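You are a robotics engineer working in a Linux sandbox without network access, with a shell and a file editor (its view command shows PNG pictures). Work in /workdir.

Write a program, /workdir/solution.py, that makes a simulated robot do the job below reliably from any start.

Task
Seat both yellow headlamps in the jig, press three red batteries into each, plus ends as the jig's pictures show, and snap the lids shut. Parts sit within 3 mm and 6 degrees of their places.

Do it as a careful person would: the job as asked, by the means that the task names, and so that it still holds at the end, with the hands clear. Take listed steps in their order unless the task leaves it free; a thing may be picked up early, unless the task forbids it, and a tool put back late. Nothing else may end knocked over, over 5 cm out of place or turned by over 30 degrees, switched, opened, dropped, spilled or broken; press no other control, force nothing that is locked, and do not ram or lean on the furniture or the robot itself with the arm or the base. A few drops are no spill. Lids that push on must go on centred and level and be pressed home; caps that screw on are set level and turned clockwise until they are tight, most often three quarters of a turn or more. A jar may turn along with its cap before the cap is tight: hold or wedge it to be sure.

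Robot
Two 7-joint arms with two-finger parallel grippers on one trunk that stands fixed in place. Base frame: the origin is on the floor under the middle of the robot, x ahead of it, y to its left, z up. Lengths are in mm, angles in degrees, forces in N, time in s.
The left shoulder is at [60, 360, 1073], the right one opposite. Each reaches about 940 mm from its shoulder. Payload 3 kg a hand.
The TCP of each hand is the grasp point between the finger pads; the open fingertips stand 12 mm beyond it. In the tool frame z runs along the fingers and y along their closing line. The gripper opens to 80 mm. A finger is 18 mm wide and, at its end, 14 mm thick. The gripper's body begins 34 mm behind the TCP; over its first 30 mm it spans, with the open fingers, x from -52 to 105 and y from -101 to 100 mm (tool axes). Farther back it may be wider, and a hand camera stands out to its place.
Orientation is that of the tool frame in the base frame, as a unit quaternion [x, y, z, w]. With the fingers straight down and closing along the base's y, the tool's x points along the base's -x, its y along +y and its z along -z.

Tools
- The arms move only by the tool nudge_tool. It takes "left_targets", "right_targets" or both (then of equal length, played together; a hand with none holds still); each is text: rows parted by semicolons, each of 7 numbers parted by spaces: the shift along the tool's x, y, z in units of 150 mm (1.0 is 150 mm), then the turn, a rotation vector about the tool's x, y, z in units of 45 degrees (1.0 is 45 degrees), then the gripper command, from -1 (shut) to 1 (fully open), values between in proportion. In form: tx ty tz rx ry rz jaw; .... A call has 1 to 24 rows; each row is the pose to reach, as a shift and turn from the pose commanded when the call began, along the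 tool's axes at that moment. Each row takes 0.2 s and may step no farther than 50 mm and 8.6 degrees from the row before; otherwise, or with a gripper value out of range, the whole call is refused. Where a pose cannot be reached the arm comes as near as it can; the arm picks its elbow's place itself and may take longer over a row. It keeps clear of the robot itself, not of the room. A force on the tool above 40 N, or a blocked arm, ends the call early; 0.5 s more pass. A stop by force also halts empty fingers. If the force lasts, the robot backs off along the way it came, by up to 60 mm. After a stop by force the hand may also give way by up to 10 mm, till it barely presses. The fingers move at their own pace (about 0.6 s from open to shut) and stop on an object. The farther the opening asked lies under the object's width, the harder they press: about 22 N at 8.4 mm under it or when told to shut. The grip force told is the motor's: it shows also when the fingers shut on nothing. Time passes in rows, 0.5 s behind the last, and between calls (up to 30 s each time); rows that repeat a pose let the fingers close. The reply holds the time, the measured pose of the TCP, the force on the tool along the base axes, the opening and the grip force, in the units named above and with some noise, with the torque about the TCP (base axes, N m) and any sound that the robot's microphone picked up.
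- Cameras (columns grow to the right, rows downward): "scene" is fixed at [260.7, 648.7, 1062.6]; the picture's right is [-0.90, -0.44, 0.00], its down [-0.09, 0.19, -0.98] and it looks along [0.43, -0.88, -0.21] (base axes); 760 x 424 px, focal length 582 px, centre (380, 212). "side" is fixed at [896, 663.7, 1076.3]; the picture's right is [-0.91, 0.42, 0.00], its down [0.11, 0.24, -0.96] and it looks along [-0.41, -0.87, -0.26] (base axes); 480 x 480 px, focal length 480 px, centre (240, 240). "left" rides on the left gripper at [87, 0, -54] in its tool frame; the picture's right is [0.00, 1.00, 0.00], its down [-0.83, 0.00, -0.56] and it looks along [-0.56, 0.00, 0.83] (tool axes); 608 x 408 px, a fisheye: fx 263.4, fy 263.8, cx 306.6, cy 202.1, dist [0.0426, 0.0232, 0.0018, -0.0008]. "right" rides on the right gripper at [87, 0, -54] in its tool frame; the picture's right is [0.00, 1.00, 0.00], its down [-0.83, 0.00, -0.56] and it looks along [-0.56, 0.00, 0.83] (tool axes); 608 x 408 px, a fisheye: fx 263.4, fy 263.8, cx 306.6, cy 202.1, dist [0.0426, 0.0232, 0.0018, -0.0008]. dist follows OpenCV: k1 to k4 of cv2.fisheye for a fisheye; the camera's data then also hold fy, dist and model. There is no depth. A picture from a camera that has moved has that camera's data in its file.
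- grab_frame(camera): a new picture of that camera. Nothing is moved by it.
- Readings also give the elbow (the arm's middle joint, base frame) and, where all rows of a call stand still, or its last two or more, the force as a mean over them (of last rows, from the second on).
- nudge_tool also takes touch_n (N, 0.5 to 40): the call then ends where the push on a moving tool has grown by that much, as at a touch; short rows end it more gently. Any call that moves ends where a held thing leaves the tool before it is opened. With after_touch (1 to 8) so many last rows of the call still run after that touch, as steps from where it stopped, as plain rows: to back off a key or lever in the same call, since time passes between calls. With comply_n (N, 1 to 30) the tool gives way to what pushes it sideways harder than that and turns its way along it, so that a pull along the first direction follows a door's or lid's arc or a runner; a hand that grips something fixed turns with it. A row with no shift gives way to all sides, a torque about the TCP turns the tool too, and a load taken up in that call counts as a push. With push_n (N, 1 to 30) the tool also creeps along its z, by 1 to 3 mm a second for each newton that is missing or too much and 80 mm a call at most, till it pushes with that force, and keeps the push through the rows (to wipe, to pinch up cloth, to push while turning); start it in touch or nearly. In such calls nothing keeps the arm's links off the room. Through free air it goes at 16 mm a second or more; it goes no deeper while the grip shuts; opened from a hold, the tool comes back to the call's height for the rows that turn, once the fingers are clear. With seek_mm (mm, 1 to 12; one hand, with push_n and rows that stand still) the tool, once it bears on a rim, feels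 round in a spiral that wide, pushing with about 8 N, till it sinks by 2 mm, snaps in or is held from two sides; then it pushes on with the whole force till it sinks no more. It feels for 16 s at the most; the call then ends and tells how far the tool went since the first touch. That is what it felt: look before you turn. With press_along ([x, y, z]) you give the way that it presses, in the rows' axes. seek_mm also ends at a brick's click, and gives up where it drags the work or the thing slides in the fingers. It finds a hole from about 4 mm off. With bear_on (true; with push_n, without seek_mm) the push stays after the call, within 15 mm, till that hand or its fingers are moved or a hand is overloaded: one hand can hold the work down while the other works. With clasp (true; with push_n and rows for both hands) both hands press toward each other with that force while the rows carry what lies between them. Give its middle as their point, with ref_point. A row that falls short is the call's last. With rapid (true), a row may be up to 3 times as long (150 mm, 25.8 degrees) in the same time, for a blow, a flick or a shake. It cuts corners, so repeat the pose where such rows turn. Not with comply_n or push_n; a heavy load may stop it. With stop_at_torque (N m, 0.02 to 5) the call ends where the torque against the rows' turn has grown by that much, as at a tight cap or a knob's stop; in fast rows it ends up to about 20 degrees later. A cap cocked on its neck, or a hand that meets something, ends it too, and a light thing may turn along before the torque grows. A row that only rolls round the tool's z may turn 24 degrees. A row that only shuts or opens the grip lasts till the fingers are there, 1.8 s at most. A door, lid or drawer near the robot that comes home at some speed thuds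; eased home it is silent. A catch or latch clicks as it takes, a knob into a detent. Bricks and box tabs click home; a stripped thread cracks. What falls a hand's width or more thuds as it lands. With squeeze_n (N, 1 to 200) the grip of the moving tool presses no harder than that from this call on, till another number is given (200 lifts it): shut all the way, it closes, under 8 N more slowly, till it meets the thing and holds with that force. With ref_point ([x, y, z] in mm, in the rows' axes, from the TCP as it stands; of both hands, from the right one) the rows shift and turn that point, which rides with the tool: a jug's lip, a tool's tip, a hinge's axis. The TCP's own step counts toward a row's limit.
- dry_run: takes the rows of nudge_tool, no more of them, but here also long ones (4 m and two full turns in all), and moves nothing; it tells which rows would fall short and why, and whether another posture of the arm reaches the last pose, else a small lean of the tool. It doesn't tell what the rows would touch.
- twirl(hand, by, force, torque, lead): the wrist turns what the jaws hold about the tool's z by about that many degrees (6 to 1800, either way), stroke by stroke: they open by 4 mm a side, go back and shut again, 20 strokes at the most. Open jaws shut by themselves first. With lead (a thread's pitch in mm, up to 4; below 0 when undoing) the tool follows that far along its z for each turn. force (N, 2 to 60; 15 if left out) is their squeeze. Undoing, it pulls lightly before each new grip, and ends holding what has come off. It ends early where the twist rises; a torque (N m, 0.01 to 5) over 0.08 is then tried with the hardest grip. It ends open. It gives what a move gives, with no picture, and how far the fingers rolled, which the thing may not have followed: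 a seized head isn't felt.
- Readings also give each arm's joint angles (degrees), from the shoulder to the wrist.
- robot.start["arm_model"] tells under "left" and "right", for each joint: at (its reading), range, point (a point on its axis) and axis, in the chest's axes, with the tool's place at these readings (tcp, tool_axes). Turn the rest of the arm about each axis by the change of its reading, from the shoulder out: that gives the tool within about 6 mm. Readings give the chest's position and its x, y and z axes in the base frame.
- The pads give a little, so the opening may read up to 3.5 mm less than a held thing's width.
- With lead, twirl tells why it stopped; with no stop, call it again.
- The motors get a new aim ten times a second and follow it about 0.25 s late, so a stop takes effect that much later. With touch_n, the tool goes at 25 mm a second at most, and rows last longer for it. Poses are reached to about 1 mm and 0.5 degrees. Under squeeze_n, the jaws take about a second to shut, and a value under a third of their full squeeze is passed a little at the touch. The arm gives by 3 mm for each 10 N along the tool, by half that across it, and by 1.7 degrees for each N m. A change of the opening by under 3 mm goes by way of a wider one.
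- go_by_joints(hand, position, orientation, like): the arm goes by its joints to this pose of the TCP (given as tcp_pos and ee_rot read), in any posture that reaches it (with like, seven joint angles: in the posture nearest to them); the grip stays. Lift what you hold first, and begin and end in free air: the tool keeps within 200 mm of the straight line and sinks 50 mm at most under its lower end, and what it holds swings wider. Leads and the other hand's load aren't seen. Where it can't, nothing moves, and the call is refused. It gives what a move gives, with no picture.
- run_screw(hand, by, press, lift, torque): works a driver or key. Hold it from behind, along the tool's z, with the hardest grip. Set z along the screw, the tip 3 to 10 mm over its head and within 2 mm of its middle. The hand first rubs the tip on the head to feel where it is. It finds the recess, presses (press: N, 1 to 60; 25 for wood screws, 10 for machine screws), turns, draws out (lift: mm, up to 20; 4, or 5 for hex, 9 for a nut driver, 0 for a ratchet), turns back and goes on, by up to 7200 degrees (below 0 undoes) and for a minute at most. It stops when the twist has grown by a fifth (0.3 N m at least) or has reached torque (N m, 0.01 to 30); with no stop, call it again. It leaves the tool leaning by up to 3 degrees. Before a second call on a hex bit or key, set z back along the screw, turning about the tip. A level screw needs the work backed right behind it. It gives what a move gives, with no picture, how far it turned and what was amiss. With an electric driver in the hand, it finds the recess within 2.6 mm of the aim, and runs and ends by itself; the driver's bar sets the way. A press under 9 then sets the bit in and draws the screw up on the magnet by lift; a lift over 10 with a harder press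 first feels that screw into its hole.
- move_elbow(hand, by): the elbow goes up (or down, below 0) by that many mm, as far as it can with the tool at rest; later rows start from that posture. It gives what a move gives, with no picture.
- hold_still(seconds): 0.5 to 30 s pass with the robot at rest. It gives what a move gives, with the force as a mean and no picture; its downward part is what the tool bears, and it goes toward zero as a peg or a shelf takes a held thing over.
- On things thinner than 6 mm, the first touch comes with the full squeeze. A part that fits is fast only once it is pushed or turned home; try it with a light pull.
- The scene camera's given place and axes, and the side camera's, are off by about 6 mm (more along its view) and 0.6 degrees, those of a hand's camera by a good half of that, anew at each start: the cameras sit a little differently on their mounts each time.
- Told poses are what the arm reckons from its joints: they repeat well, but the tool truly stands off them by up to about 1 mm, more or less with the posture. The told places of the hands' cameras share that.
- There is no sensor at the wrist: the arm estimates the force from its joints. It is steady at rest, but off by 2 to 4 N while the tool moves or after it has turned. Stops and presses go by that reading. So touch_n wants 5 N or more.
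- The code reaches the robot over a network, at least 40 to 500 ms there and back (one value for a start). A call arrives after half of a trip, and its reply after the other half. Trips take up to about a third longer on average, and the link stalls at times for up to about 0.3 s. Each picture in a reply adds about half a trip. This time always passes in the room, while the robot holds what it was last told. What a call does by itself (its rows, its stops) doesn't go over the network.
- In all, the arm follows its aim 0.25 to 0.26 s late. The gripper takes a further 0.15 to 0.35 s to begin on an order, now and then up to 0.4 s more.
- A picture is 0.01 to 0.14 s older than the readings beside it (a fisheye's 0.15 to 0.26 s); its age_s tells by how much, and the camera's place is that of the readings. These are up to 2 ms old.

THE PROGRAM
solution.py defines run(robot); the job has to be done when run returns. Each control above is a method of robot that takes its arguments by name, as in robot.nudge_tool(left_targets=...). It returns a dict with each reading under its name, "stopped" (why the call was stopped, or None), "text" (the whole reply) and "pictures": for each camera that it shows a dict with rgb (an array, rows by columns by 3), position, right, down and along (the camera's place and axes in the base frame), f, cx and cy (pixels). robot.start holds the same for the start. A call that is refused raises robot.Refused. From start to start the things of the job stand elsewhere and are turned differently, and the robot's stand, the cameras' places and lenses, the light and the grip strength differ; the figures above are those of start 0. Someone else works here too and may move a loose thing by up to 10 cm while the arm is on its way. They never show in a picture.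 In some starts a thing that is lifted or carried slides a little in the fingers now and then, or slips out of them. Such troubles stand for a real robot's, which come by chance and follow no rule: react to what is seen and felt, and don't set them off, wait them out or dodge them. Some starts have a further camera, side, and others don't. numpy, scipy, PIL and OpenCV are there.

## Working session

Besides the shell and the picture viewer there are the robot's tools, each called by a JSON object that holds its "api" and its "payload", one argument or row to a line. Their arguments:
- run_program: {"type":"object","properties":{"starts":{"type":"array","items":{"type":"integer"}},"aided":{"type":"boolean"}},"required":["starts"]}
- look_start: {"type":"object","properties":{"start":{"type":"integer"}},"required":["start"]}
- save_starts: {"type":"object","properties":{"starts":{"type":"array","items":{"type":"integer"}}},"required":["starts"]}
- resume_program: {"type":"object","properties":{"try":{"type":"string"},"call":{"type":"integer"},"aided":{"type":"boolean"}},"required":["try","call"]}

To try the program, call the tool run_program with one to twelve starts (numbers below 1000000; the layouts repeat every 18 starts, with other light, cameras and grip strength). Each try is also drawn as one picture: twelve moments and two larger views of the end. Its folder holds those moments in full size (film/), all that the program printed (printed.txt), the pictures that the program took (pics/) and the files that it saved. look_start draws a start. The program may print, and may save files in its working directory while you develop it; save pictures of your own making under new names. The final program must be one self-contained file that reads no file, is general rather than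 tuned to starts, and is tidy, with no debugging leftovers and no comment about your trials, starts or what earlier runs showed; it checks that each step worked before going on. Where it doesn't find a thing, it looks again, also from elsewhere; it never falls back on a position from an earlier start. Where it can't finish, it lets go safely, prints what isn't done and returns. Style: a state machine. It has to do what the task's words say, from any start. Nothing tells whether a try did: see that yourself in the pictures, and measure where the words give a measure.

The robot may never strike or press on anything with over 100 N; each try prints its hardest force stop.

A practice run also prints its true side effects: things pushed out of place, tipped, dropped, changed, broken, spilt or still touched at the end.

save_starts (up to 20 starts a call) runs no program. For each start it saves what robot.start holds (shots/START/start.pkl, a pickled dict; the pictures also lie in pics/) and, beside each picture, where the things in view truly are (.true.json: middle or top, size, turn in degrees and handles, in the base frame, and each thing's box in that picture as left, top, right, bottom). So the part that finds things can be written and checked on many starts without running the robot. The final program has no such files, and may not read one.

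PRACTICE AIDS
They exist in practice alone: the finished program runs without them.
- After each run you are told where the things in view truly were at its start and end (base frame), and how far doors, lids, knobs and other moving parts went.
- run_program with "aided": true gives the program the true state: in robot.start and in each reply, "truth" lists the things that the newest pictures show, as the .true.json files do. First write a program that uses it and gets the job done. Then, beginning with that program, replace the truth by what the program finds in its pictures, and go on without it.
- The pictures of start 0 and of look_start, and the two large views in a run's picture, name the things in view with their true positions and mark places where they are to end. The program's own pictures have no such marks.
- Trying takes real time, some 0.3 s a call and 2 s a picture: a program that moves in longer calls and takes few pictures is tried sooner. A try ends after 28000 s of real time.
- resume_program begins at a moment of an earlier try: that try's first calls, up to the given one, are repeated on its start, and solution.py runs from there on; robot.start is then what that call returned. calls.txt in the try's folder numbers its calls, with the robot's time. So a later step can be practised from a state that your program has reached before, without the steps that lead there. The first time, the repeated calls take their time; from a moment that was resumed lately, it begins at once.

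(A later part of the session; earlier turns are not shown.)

{"api": "run_program", "payload": {
  "starts": [1000,2001,3002,4003,5004,6005]
}}

```text
start 1000: the program ran to its end; ended at 581 s after 273 calls; force stops 0; side effects: none; picture: runs/026_start1000/film.png
truly, at the start (base frame, mm): winter headlamp middle [642.0, 307.0, 759.0], turned -93.0 degrees; lithium battery middle [592.0, 107.0, 745.0], turned -118.0 degrees; lithium battery middle [801.0, -213.0, 745.0], turned 3.0 degrees; lithium battery middle [718.0, -182.0, 756.0], turned 2.0 degrees; winter headlamp middle [637.0, 208.0, 762.0], turned -3.0 degrees; lithium battery middle [704.0, -104.0, 756.0], turned 69.0 degrees; lithium battery middle [568.0, -120.0, 745.0], turned 93.0 degrees; lithium battery middle [598.0, -2.0, 745.0], turned -142.0 degrees; winter headlamp lid middle [601.0, 312.0, 765.0], turned to 180.0 degrees (shut 0.0, open 180.0); headlamp button middle [638.0, 229.0, 760.0], slid to -0.0 (shut 0.0, open 2.0); winter headlamp lid middle [635.0, 167.0, 768.0], turned to 180.0 degrees (shut 0.0, open 180.0); lamp jig middle [717.0, 70.0, 762.0], turned -90.0 degrees; lamp kit board middle [725.0, 50.0, 751.0], turned -90.0 degrees
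truly, at the end (base frame, mm): winter headlamp middle [736.0, 117.0, 777.0], turned 90.0 degrees; lithium battery middle [737.0, 17.0, 782.0], turned -90.0 degrees; lithium battery middle [748.0, 118.0, 782.0], turned 90.0 degrees; lithium battery middle [724.0, 118.0, 782.0], turned 90.0 degrees; winter headlamp middle [736.0, 18.0, 777.0], turned 90.0 degrees; lithium battery middle [724.0, 18.0, 782.0], turned 89.0 degrees; lithium battery middle [737.0, 116.0, 782.0], turned -90.0 degrees; lithium battery middle [748.0, 18.0, 782.0], turned 90.0 degrees; headlamp button middle [715.0, 117.0, 776.0], slid to -0.0 (shut 0.0, open 2.0); winter headlamp lid middle [736.0, 117.0, 792.0], turned to -0.0 degrees (shut 0.0, open 180.0); door middle [100.0, -622.0, 999.0], turned to 0.0 degrees (shut 0.0, open 100.0)
truly, parts that move: winter headlamp lid turns from 0 (shut) to 180 (open) degrees: 180 at the start, 180 to 180 on the way, 180 at the end; headlamp button slides from 0 (shut) to 2 (open) mm: -0 at the start, -0 to -0 on the way, -0 at the end; winter headlamp lid turns from 0 (shut) to 180 (open) degrees: 180 at the start, 180 to 180 on the way, 180 at the end; door turns from 0 (shut) to 100 (open) degrees: 0 at the start, 0 to 0 on the way, 0 at the end; winter headlamp lid turns from 0 (shut) to 180 (open) degrees: 180 at the start, -0 to 180 on the way, -0 at the end; battery contact spring slides from 0 (shut) to 3 (open) mm: -0 at the start, -0 to 1.6 on the way, 1.4 at the end; winter headlamp lid turns from 0 (shut) to 180 (open) degrees: 179.8 at the start, 179.8 to 179.8 on the way, 179.8 at the end; winter headlamp lid turns from 0 (shut) to 180 (open) degrees: 179.9 at the start, 179.9 to 179.9 on the way, 179.9 at the end
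A headlamp is seated.
A headlamp is seated.
A battery is pressed in.
A battery is moved to a handier spot.
A battery is pressed in.
A battery is moved to a handier spot.
A battery is pressed in.
A battery is pressed in.
A battery is pressed in.
A battery is pressed in.
A lid is snapped shut.
A lid is snapped shut.
Both headlamps are loaded and shut.

start 2001: the program ran to its end; ended at 447 s after 239 calls; force stops 0; side effects: none; picture: runs/026_start2001/film.png
truly, at the start (base frame, mm): winter headlamp middle [615.0, -13.0, 760.0], turned -111.0 degrees; lithium battery middle [640.0, -243.0, 756.0], turned -40.0 degrees; lithium battery middle [702.0, -244.0, 756.0], turned 179.0 degrees; lithium battery middle [582.0, -188.0, 745.0], turned 90.0 degrees; winter headlamp middle [732.0, 278.0, 756.0], turned -89.0 degrees; lithium battery middle [693.0, -285.0, 745.0], turned -12.0 degrees; lithium battery middle [754.0, -298.0, 745.0], turned -66.0 degrees; lithium battery middle [596.0, -114.0, 745.0], turned -86.0 degrees; winter headlamp lid middle [577.0, 3.0, 753.0], turned to 179.9 degrees (shut 0.0, open 180.0); winter headlamp lid middle [690.0, 278.0, 762.0], turned to 180.0 degrees (shut 0.0, open 180.0); battery contact spring middle [732.0, 256.0, 767.0], slid to -0.0 (shut 0.0, open 3.0); lamp jig middle [718.0, 20.0, 762.0], turned -90.0 degrees; headlamp button middle [753.0, 278.0, 754.0], slid to -0.0 (shut 0.0, open 2.0); lamp kit board middle [725.0, 0.0, 751.0], turned -90.0 degrees
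truly, at the end (base frame, mm): winter headlamp middle [736.0, -31.0, 777.0], turned 90.0 degrees; lithium battery middle [736.0, 69.0, 782.0], turned -90.0 degrees; lithium battery middle [723.0, -30.0, 782.0], turned 90.0 degrees; lithium battery middle [748.0, -30.0, 782.0], turned 90.0 degrees; winter headlamp middle [736.0, 70.0, 777.0], turned 90.0 degrees; lithium battery middle [724.0, 71.0, 782.0], turned 90.0 degrees; lithium battery middle [748.0, 70.0, 782.0], turned 90.0 degrees; lithium battery middle [736.0, -31.0, 782.0], turned -90.0 degrees
truly, parts that move: winter headlamp lid turns from 0 (shut) to 180 (open) degrees: 179.9 at the start, 179.9 to 179.9 on the way, 179.9 at the end; winter headlamp lid turns from 0 (shut) to 180 (open) degrees: 180 at the start, 180 to 180 on the way, 180 at the end; battery contact spring slides from 0 (shut) to 3 (open) mm: -0 at the start, -0 to 1.6 on the way, 1.4 at the end; headlamp button slides from 0 (shut) to 2 (open) mm: -0 at the start, -0 to -0 on the way, -0 at the end; winter headlamp lid turns from 0 (shut) to 180 (open) degrees: 179.9 at the start, -0 to 180 on the way, -0 at the end; winter headlamp lid turns from 0 (shut) to 180 (open) degrees: 180 at the start, 180 to 180 on the way, 180 at the end; winter headlamp lid turns from 0 (shut) to 180 (open) degrees: 180 at the start, -0 to 180 on the way, -0 at the end; winter headlamp lid turns from 0 (shut) to 180 (open) degrees: 180 at the start, -0 to 180 on the way, -0 at the end
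A headlamp is seated.
A headlamp is seated.
A battery is pressed in.
A battery is pressed in.
A battery is pressed in.
A battery is pressed in.
A battery is pressed in.
A battery is pressed in.
A lid is snapped shut.
A lid is snapped shut.
Both headlamps are loaded and shut.

start 3002: the program ran to its end; ended at 514 s after 281 calls; force stops 0; side effects: none; picture: runs/026_start3002/film.png
truly, at the start (base frame, mm): winter headlamp middle [666.0, 240.0, 761.0], turned -83.0 degrees; lithium battery middle [901.0, -181.0, 745.0], turned 136.0 degrees; lithium battery middle [647.0, -1.0, 745.0], turned 47.0 degrees; lithium battery middle [834.0, 242.0, 756.0], turned -167.0 degrees; winter headlamp middle [646.0, 94.0, 756.0], turned 136.0 degrees; lithium battery middle [790.0, -184.0, 756.0], turned 17.0 degrees; lithium battery middle [843.0, -18.0, 756.0], turned 105.0 degrees; lithium battery middle [688.0, -89.0, 756.0], turned -98.0 degrees; winter headlamp lid middle [626.0, 234.0, 752.0], turned to 179.9 degrees (shut 0.0, open 180.0); headlamp button middle [687.0, 243.0, 767.0], slid to -0.0 (shut 0.0, open 2.0); winter headlamp lid middle [673.0, 124.0, 769.0], turned to 179.9 degrees (shut 0.0, open 180.0); headlamp button middle [632.0, 79.0, 752.0], slid to -0.0 (shut 0.0, open 2.0); lamp jig middle [768.0, 70.0, 762.0], turned -90.0 degrees; lamp kit board middle [775.0, 50.0, 751.0], turned -90.0 degrees
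truly, at the end (base frame, mm): winter headlamp middle [785.0, 19.0, 777.0], turned 90.0 degrees; lithium battery middle [797.0, 19.0, 782.0], turned 90.0 degrees; lithium battery middle [798.0, 120.0, 782.0], turned 90.0 degrees; lithium battery middle [773.0, 120.0, 782.0], turned 90.0 degrees; winter headlamp middle [786.0, 119.0, 777.0], turned 90.0 degrees; lithium battery middle [773.0, 19.0, 782.0], turned 90.0 degrees; lithium battery middle [786.0, 118.0, 783.0], turned -90.0 degrees; lithium battery middle [786.0, 18.0, 782.0], turned -90.0 degrees; door middle [150.0, -622.0, 999.0], turned to 0.0 degrees (shut 0.0, open 100.0)
truly, parts that move: winter headlamp lid turns from 0 (shut) to 180 (open) degrees: 179.9 at the start, 179.8 to 179.9 on the way, 179.8 at the end; headlamp button slides from 0 (shut) to 2 (open) mm: -0 at the start, -0 to -0 on the way, -0 at the end; winter headlamp lid turns from 0 (shut) to 180 (open) degrees: 179.9 at the start, 179.9 to 180 on the way, 180 at the end; door turns from 0 (shut) to 100 (open) degrees: 0 at the start, 0 to 0 on the way, 0 at the end; battery contact spring slides from 0 (shut) to 3 (open) mm: -0 at the start, -0 to 1.6 on the way, 1.4 at the end; winter headlamp lid turns from 0 (shut) to 180 (open) degrees: 179.9 at the start, -0 to 180 on the way, -0 at the end; winter headlamp lid turns from 0 (shut) to 180 (open) degrees: 180 at the start, 180 to 180 on the way, 180 at the end; winter headlamp lid turns from 0 (shut) to 180 (open) degrees: 180 at the start, -0 to 180 on the way, -0 at the end
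A battery is moved to a handier spot.
A headlamp is seated.
A headlamp is seated.
A battery is pressed in.
A battery is pressed in.
A battery is moved to a handier spot.
A battery is pressed in.
A battery is pressed in.
A battery is pressed in.
A battery is moved to a handier spot.
A battery is pressed in.
A lid is snapped shut.
A lid is snapped shut.
Both headlamps are loaded and shut.

start 4003: the program ran to its end; ended at 485 s after 252 calls; force stops 0; side effects: none; picture: runs/026_start4003/film.png
truly, at the start (base frame, mm): winter headlamp middle [617.0, 80.0, 761.0], turned 46.0 degrees; lithium battery middle [623.0, -74.0, 756.0], turned 25.0 degrees; lithium battery middle [825.0, -304.0, 756.0], turned 75.0 degrees; lithium battery middle [712.0, 56.0, 756.0], turned -33.0 degrees; winter headlamp middle [804.0, 96.0, 761.0], turned 177.0 degrees; lithium battery middle [637.0, -194.0, 756.0], turned -61.0 degrees; lithium battery middle [590.0, -185.0, 745.0], turned 54.0 degrees; lithium battery middle [770.0, -389.0, 745.0], turned -110.0 degrees; battery contact spring middle [633.0, 97.0, 768.0], slid to -0.0 (shut 0.0, open 3.0); headlamp button middle [602.0, 95.0, 760.0], slid to -0.0 (shut 0.0, open 2.0); battery contact spring middle [592.0, 72.0, 768.0], slid to -0.0 (shut 0.0, open 3.0); winter headlamp lid middle [646.0, 51.0, 768.0], turned to 180.0 degrees (shut 0.0, open 180.0); battery contact spring middle [609.0, 55.0, 768.0], slid to -0.0 (shut 0.0, open 3.0); winter headlamp lid middle [806.0, 137.0, 768.0], turned to 180.0 degrees (shut 0.0, open 180.0); headlamp button middle [803.0, 75.0, 760.0], slid to -0.0 (shut 0.0, open 2.0); lamp jig middle [718.0, -80.0, 762.0], turned -90.0 degrees
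truly, at the end (base frame, mm): winter headlamp middle [736.0, -131.0, 777.0], turned 90.0 degrees; lithium battery middle [724.0, -30.0, 782.0], turned 90.0 degrees; lithium battery middle [724.0, -130.0, 782.0], turned 90.0 degrees; lithium battery middle [736.0, -32.0, 782.0], turned -90.0 degrees; winter headlamp middle [736.0, -31.0, 777.0], turned 90.0 degrees; lithium battery middle [736.0, -131.0, 782.0], turned -90.0 degrees; lithium battery middle [748.0, -130.0, 782.0], turned 90.0 degrees; lithium battery middle [748.0, -30.0, 782.0], turned 90.0 degrees; battery contact spring middle [724.0, -155.0, 784.0], slid to 1.4 (shut 0.0, open 3.0); headlamp button middle [715.0, -131.0, 776.0], slid to -0.0 (shut 0.0, open 2.0); winter headlamp lid middle [735.0, -131.0, 792.0], turned to -0.0 degrees (shut 0.0, open 180.0); battery contact spring middle [748.0, -155.0, 784.0], slid to 1.4 (shut 0.0, open 3.0); battery contact spring middle [736.0, -106.0, 784.0], slid to 1.4 (shut 0.0, open 3.0)
truly, parts that move: battery contact spring slides from 0 (shut) to 3 (open) mm: -0 at the start, -0 to 1.6 on the way, 1.4 at the end; headlamp button slides from 0 (shut) to 2 (open) mm: -0 at the start, -0 to -0 on the way, -0 at the end; winter headlamp lid turns from 0 (shut) to 180 (open) degrees: 180 at the start, 180 to 180 on the way, 180 at the end; winter headlamp lid turns from 0 (shut) to 180 (open) degrees: 180 at the start, 180 to 180 on the way, 180 at the end; winter headlamp lid turns from 0 (shut) to 180 (open) degrees: 180 at the start, -0 to 180 on the way, -0 at the end; winter headlamp lid turns from 0 (shut) to 180 (open) degrees: 180 at the start, 180 to 180 on the way, 180 at the end; winter headlamp lid turns from 0 (shut) to 180 (open) degrees: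 180 at the start, 101.5 to 180 on the way, 101.5 at the end; winter headlamp lid turns from 0 (shut) to 180 (open) degrees: 180 at the start, -0 to 180 on the way, -0 at the end
A lamp is no longer where it was seen.
A headlamp is seated.
A headlamp is seated.
A battery is pressed in.
A battery is pressed in.
A battery is pressed in.
A battery is pressed in.
A battery is pressed in.
A battery is moved to a handier spot.
A battery is pressed in.
A lid is snapped shut.
A lid is snapped shut.
Both headlamps are loaded and shut.

start 5004: the program ran to its end; ended at 537 s after 270 calls; force stops 0; side effects: none; picture: runs/026_start5004/film.png
truly, at the start (base frame, mm): winter headlamp middle [568.0, 119.0, 750.0], turned 82.0 degrees; lithium battery middle [723.0, -392.0, 745.0], turned -98.0 degrees; lithium battery middle [568.0, -316.0, 745.0], turned 91.0 degrees; lithium battery middle [814.0, -192.0, 756.0], turned 16.0 degrees; winter headlamp middle [783.0, 120.0, 761.0], turned -159.0 degrees; lithium battery middle [581.0, -92.0, 745.0], turned 155.0 degrees; lithium battery middle [871.0, -311.0, 745.0], turned 83.0 degrees; lithium battery middle [650.0, -260.0, 756.0], turned -170.0 degrees; winter headlamp lid middle [608.0, 113.0, 757.0], turned to 180.0 degrees (shut 0.0, open 180.0); battery contact spring middle [576.0, 95.0, 757.0], slid to -0.0 (shut 0.0, open 3.0); battery contact spring middle [571.0, 142.0, 757.0], slid to -0.0 (shut 0.0, open 3.0); battery contact spring middle [553.0, 98.0, 757.0], slid to -0.0 (shut 0.0, open 3.0); headlamp button middle [546.0, 122.0, 749.0], slid to -0.0 (shut 0.0, open 2.0); winter headlamp lid middle [768.0, 158.0, 768.0], turned to 180.0 degrees (shut 0.0, open 180.0);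 headlamp button middle [791.0, 100.0, 760.0], slid to -0.0 (shut 0.0, open 2.0); lamp jig middle [718.0, -80.0, 762.0], turned -90.0 degrees
truly, at the end (base frame, mm): winter headlamp middle [735.0, -129.0, 777.0], turned 90.0 degrees; lithium battery middle [748.0, -30.0, 782.0], turned 90.0 degrees; lithium battery middle [747.0, -128.0, 782.0], turned 90.0 degrees; lithium battery middle [735.0, -129.0, 782.0], turned -90.0 degrees; winter headlamp middle [736.0, -31.0, 777.0], turned 90.0 degrees; lithium battery middle [736.0, -32.0, 782.0], turned -90.0 degrees; lithium battery middle [723.0, -128.0, 782.0], turned 90.0 degrees; battery contact spring middle [723.0, -153.0, 784.0], slid to 1.4 (shut 0.0, open 3.0); headlamp button middle [714.0, -129.0, 776.0], slid to -0.0 (shut 0.0, open 2.0); winter headlamp lid middle [735.0, -129.0, 792.0], turned to -0.0 degrees (shut 0.0, open 180.0); battery contact spring middle [747.0, -153.0, 784.0], slid to 1.4 (shut 0.0, open 3.0); battery contact spring middle [735.0, -104.0, 784.0], slid to 1.4 (shut 0.0, open 3.0)
truly, parts that move: winter headlamp lid turns from 0 (shut) to 180 (open) degrees: 180 at the start, 180 to 180 on the way, 180 at the end; battery contact spring slides from 0 (shut) to 3 (open) mm: -0 at the start, -0 to 1.6 on the way, 1.4 at the end; headlamp button slides from 0 (shut) to 2 (open) mm: -0 at the start, -0 to -0 on the way, -0 at the end; winter headlamp lid turns from 0 (shut) to 180 (open) degrees: 180 at the start, 180 to 180 on the way, 180 at the end; winter headlamp lid turns from 0 (shut) to 180 (open) degrees: 180 at the start, -0 to 180 on the way, -0 at the end; winter headlamp lid turns from 0 (shut) to 180 (open) degrees: 180 at the start, 180 to 180 on the way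, 180 at the end; winter headlamp lid turns from 0 (shut) to 180 (open) degrees: 180 at the start, 180 to 180 on the way, 180 at the end; winter headlamp lid turns from 0 (shut) to 180 (open) degrees: 180 at the start, 180 to 180 on the way, 180 at the end
A battery is moved to a handier spot.
A headlamp is seated.
A headlamp is seated.
A battery is pressed in.
A battery is pressed in.
A battery is pressed in.
A battery is pressed in.
A battery is moved to a handier spot.
A battery is pressed in.
A battery is pressed in.
A lid is snapped shut.
A lid is snapped shut.
Both headlamps are loaded and shut.

start 6005: the program ran to its end; ended at 581 s after 328 calls; force stops 0; side effects: none; picture: runs/026_start6005/film.png
truly, at the start (base frame, mm): winter headlamp middle [625.0, -59.0, 750.0], turned 14.0 degrees; lithium battery middle [879.0, -142.0, 756.0], turned -105.0 degrees; lithium battery middle [640.0, 48.0, 745.0], turned 142.0 degrees; lithium battery middle [782.0, 132.0, 756.0], turned -96.0 degrees; winter headlamp middle [835.0, 238.0, 750.0], turned -120.0 degrees; lithium battery middle [748.0, -266.0, 756.0], turned -151.0 degrees; lithium battery middle [642.0, -246.0, 745.0], turned -164.0 degrees; lithium battery middle [793.0, -155.0, 756.0], turned 178.0 degrees; winter headlamp lid middle [635.0, -99.0, 757.0], turned to 180.0 degrees (shut 0.0, open 180.0); headlamp button middle [620.0, -38.0, 749.0], slid to -0.0 (shut 0.0, open 2.0); winter headlamp lid middle [800.0, 259.0, 757.0], turned to 180.0 degrees (shut 0.0, open 180.0); lamp jig middle [767.0, -30.0, 762.0], turned -90.0 degrees; headlamp button middle [854.0, 227.0, 749.0], slid to -0.0 (shut 0.0, open 2.0); lamp kit board middle [775.0, -50.0, 751.0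], turned -90.0 degrees
truly, at the end (base frame, mm): winter headlamp middle [786.0, -79.0, 777.0], turned 90.0 degrees; lithium battery middle [774.0, -79.0, 782.0], turned 90.0 degrees; lithium battery middle [773.0, 21.0, 782.0], turned 90.0 degrees; lithium battery middle [786.0, 19.0, 782.0], turned -90.0 degrees; winter headlamp middle [785.0, 20.0, 777.0], turned 90.0 degrees; lithium battery middle [798.0, -79.0, 782.0], turned 90.0 degrees; lithium battery middle [798.0, 21.0, 782.0], turned 90.0 degrees; lithium battery middle [786.0, -80.0, 782.0], turned -90.0 degrees
truly, parts that move: winter headlamp lid turns from 0 (shut) to 180 (open) degrees: 180 at the start, 180 to 180 on the way, 180 at the end; headlamp button slides from 0 (shut) to 2 (open) mm: -0 at the start, -0 to -0 on the way, -0 at the end; winter headlamp lid turns from 0 (shut) to 180 (open) degrees: 180 at the start, 180 to 180 on the way, 180 at the end; battery contact spring slides from 0 (shut) to 3 (open) mm: -0 at the start, -0 to 1.6 on the way, 1.4 at the end; winter headlamp lid turns from 0 (shut) to 180 (open) degrees: 180 at the start, -0 to 180 on the way, 31.5 at the end; winter headlamp lid turns from 0 (shut) to 180 (open) degrees: 180 at the start, 180 to 180 on the way, 180 at the end; winter headlamp lid turns from 0 (shut) to 180 (open) degrees: 180 at the start, 180 to 180 on the way, 180 at the end; winter headlamp lid turns from 0 (shut) to 180 (open) degrees: 180 at the start, 99.8 to 180 on the way, 99.8 at the end
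A battery is moved to a handier spot.
A headlamp is seated.
A lamp is moved to a handier spot.
Setback in AIM: the lamp is not where it was a moment ago
A headlamp is seated.
Setback in PRESS_BATTERY: the battery stands 4 mm proud of its slot
A battery is pressed in.
A battery is moved to a handier spot.
A battery is pressed in.
A battery is pressed in.
A battery is pressed in.
A battery is moved to a handier spot.
A battery is pressed in.
A battery is moved to a handier spot.
A battery is pressed in.
A lid is snapped shut.
A lid is snapped shut.
Both headlamps are loaded and shut.
```

```bash
cd /workdir && ls runs | tail -12 && cmp solution.py final_v2.py && echo same && cat endsheet.py && ls runs/026_*/ | head -60
```

```text
024_start18
024_start38
024_start53
025_start22
025_start24
025_start28
026_start1000
026_start2001
026_start3002
026_start4003
026_start5004
026_start6005
same
import sys,glob,cv2,numpy as np
ims=[]
for r in sorted(glob.glob('runs/%s_*'%sys.argv[1])):
    im=cv2.imread(r+'/film.png'); a=im[620:980,0:640]; b=im[600:1000,640:1280]
    def crop(x):
        h=x.astype(int); m=cv2.erode(((h[...,2]>110)&(h[...,0]*4<h[...,2])&(h[...,1]>.6*h[...,2])&(h[...,1]<.9*h[...,2])).astype(np.uint8),np.ones((4,4)))
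        ys,xs=np.nonzero(m)
        cy,cx=(int(ys.mean()),int(xs.mean())) if len(ys) else (x.shape[0]//2,x.shape[1]//2)
        return cv2.resize(cv2.getRectSubPix(x,(130,80),(cx,cy)),(260,160),interpolation=cv2.INTER_CUBIC)
    t=np.hstack([crop(a),crop(b)]); cv2.putText(t,r.split('_')[1],(3,14),0,.5,(0,0,255),2); ims.append(t)
while len(ims)%2: ims.append(np.zeros_like(ims[0]))
cv2.imwrite('tmp/m.png',np.vstack([np.hstack(ims[k:k+2]) for k in range(0,len(ims),2)]))
runs/026_start1000/:
calls.txt
film
film.png
pics
printed.txt
solution.py

runs/026_start2001/:
calls.txt
film
film.png
pics
printed.txt
solution.py

runs/026_start3002/:
calls.txt
film
film.png
pics
printed.txt
solution.py

runs/026_start4003/:
calls.txt
film
film.png
pics
printed.txt
solution.py

runs/026_start5004/:
calls.txt
film
film.png
pics
printed.txt
solution.py

runs/026_start6005/:
calls.txt
film
film.png
pics
printed.txt
solution.py
```

```bash
cd /workdir && python endsheet.py 026 && ls runs/026_start5004/film && ls runs/026_start5004/pics | tail -8 && cat runs/026_start5004/printed.txt | tail -30
```

```text
00_0s.png
01_29s.png
02_53s.png
03_76s.png
04_103s.png
05_133s.png
06_178s.png
07_225s.png
08_285s.png
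09_357s.png
10_442s.png
11_537s.png
277_right.json
277_right.png
284_right.json
284_right.png
305_right.json
305_right.png
312_right.json
312_right.png
A battery is moved to a handier spot.
A headlamp is seated.
A headlamp is seated.
A battery is pressed in.
A battery is pressed in.
A battery is pressed in.
A battery is pressed in.
A battery is moved to a handier spot.
A battery is pressed in.
A battery is pressed in.
A lid is snapped shut.
A lid is snapped shut.
Both headlamps are loaded and shut.
```

View /workdir/tmp/m.png

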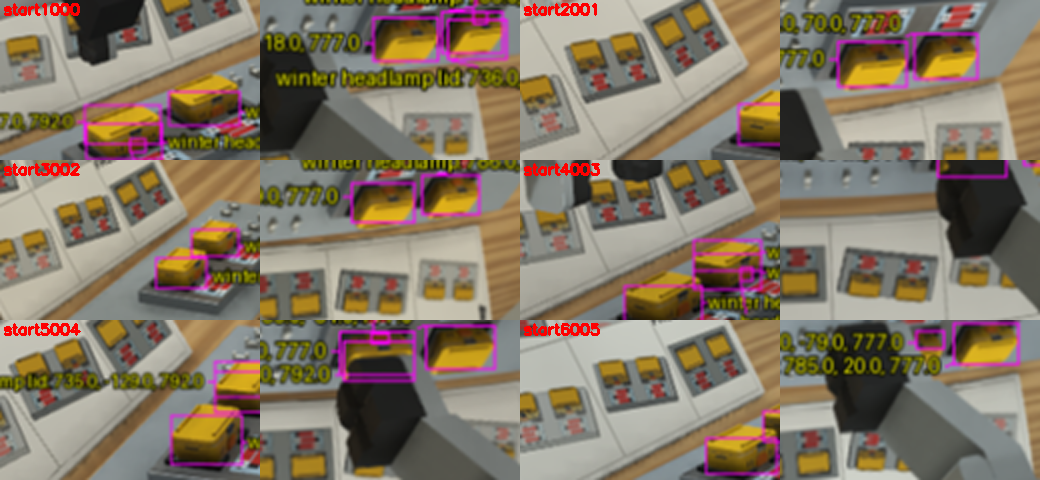

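View /workdir/runs/026_start5004/film.png

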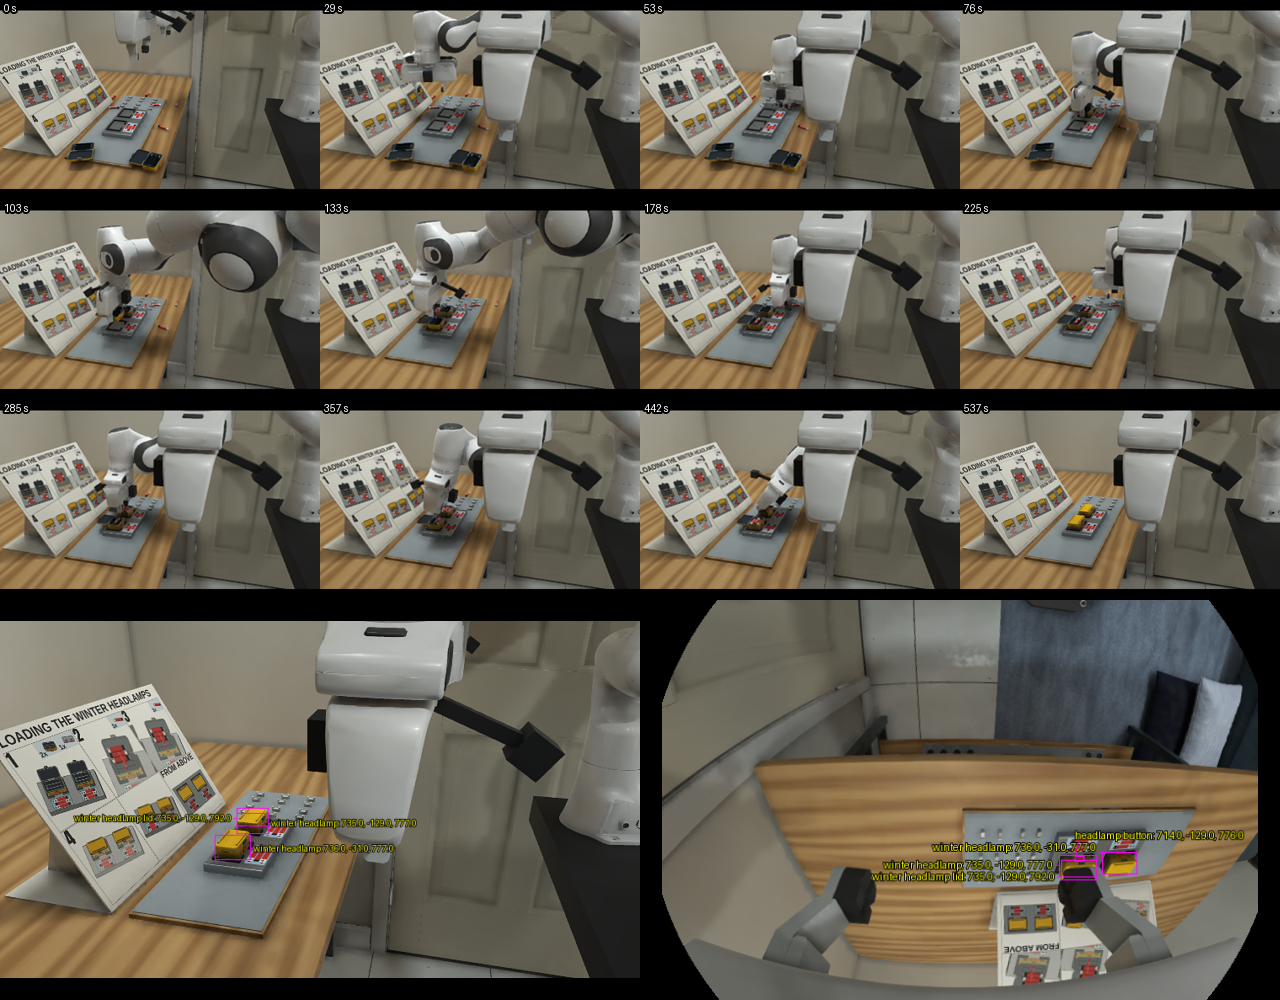

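```bash
cd /workdir && for r in runs/026_*; do echo $r; ls $r/pics/*.png | tail -6 | xargs -n1 basename | tr '\n' ' '; echo; done; sed -n 1,60p solution.py
```

```text
runs/026_start1000
249_right.png 255_right.png 277_right.png 284_right.png 309_left.png 315_left.png 
runs/026_start2001
214_right.png 220_right.png 243_right.png 249_right.png 271_right.png 278_right.png 
runs/026_start3002
255_right.png 261_right.png 286_left.png 293_left.png 315_left.png 321_left.png 
runs/026_start4003
229_right.png 235_right.png 257_right.png 264_right.png 286_right.png 292_right.png 
runs/026_start5004
249_right.png 255_right.png 277_right.png 284_right.png 305_right.png 312_right.png 
runs/026_start6005
306_right.png 312_right.png 334_right.png 340_right.png 365_left.png 372_left.png 
"""Seat two headlamps in the jig, press three batteries into each and snap the lids shut.

Lengths are in mm, angles in degrees.  The file has five parts: geometry, vision (edge models
fitted to the hand cameras' pictures), planning (grasps and paths checked against boxes), the
arm driver, and the state machine that does the job.

Frames of the things, all with z up:
  jig      origin on its top face, x from its pictures toward its pockets
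  lamp     origin in the middle of its top rim, x toward the hinge
  battery  origin in its middle, x toward the plus end
  leaflet  origin in the middle of its lower edge, x away from the reader
"""
import contextlib
import enum
import functools
import itertools
import math
from dataclasses import dataclass, field, replace

import cv2
import numpy as np
from numpy.lib.stride_tricks import sliding_window_view
from scipy.optimize import least_squares
from scipy.spatial.transform import Rotation

# ---------------------------------------------------------------------------- geometry

X, Y, Z = np.eye(3)

JIG_HEIGHT, BOARD_HEIGHT = 27.0, 11.0       # top faces over the table
POCKET_X, POCKET_Y = 17.3, 50.0
PICTURE_X, PICTURE_Z = -32.0, 0.4           # the labels with the battery pictures
PICTURE_PITCH = 11.32
LAMP_HEIGHT, LAMP_LENGTH, HINGE_X, LID_HEIGHT = 21.0, 66.0, 20.7, 8.4
SLOT_PITCH, SLOT_DEPTH = 11.8, 6.0          # depth of a seated battery's axis under the rim
BATTERY_LENGTH, BATTERY_RADIUS = 44.5, 5.25
LEAFLET_WIDTH, LEAFLET_LENGTH, LEAFLET_LEAN = 420.0, 297.0, 30.0
LEAFLET_EDGE = 4.0                          # height of its face's lower edge over the table
FINGER_END = 12.0                           # fingertips beyond the TCP


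def turn(rotation_vector):
    """Rotation matrices of one or many rotation vectors."""
    return Rotation.from_rotvec(rotation_vector, degrees=True).as_matrix()


def turn_vector(matrix):
    return Rotation.from_matrix(matrix).as_rotvec(degrees=True)


def norm(vector):
    return float(np.linalg.norm(vector))


def unit(vectors):
    return vectors / (np.linalg.norm(vectors, axis=-1, keepdims=True) + 1e-12)


def angle_between(a, b):
    return math.degrees(math.atan2(norm(np.cross(a, b)), np.dot(a, b)))
```

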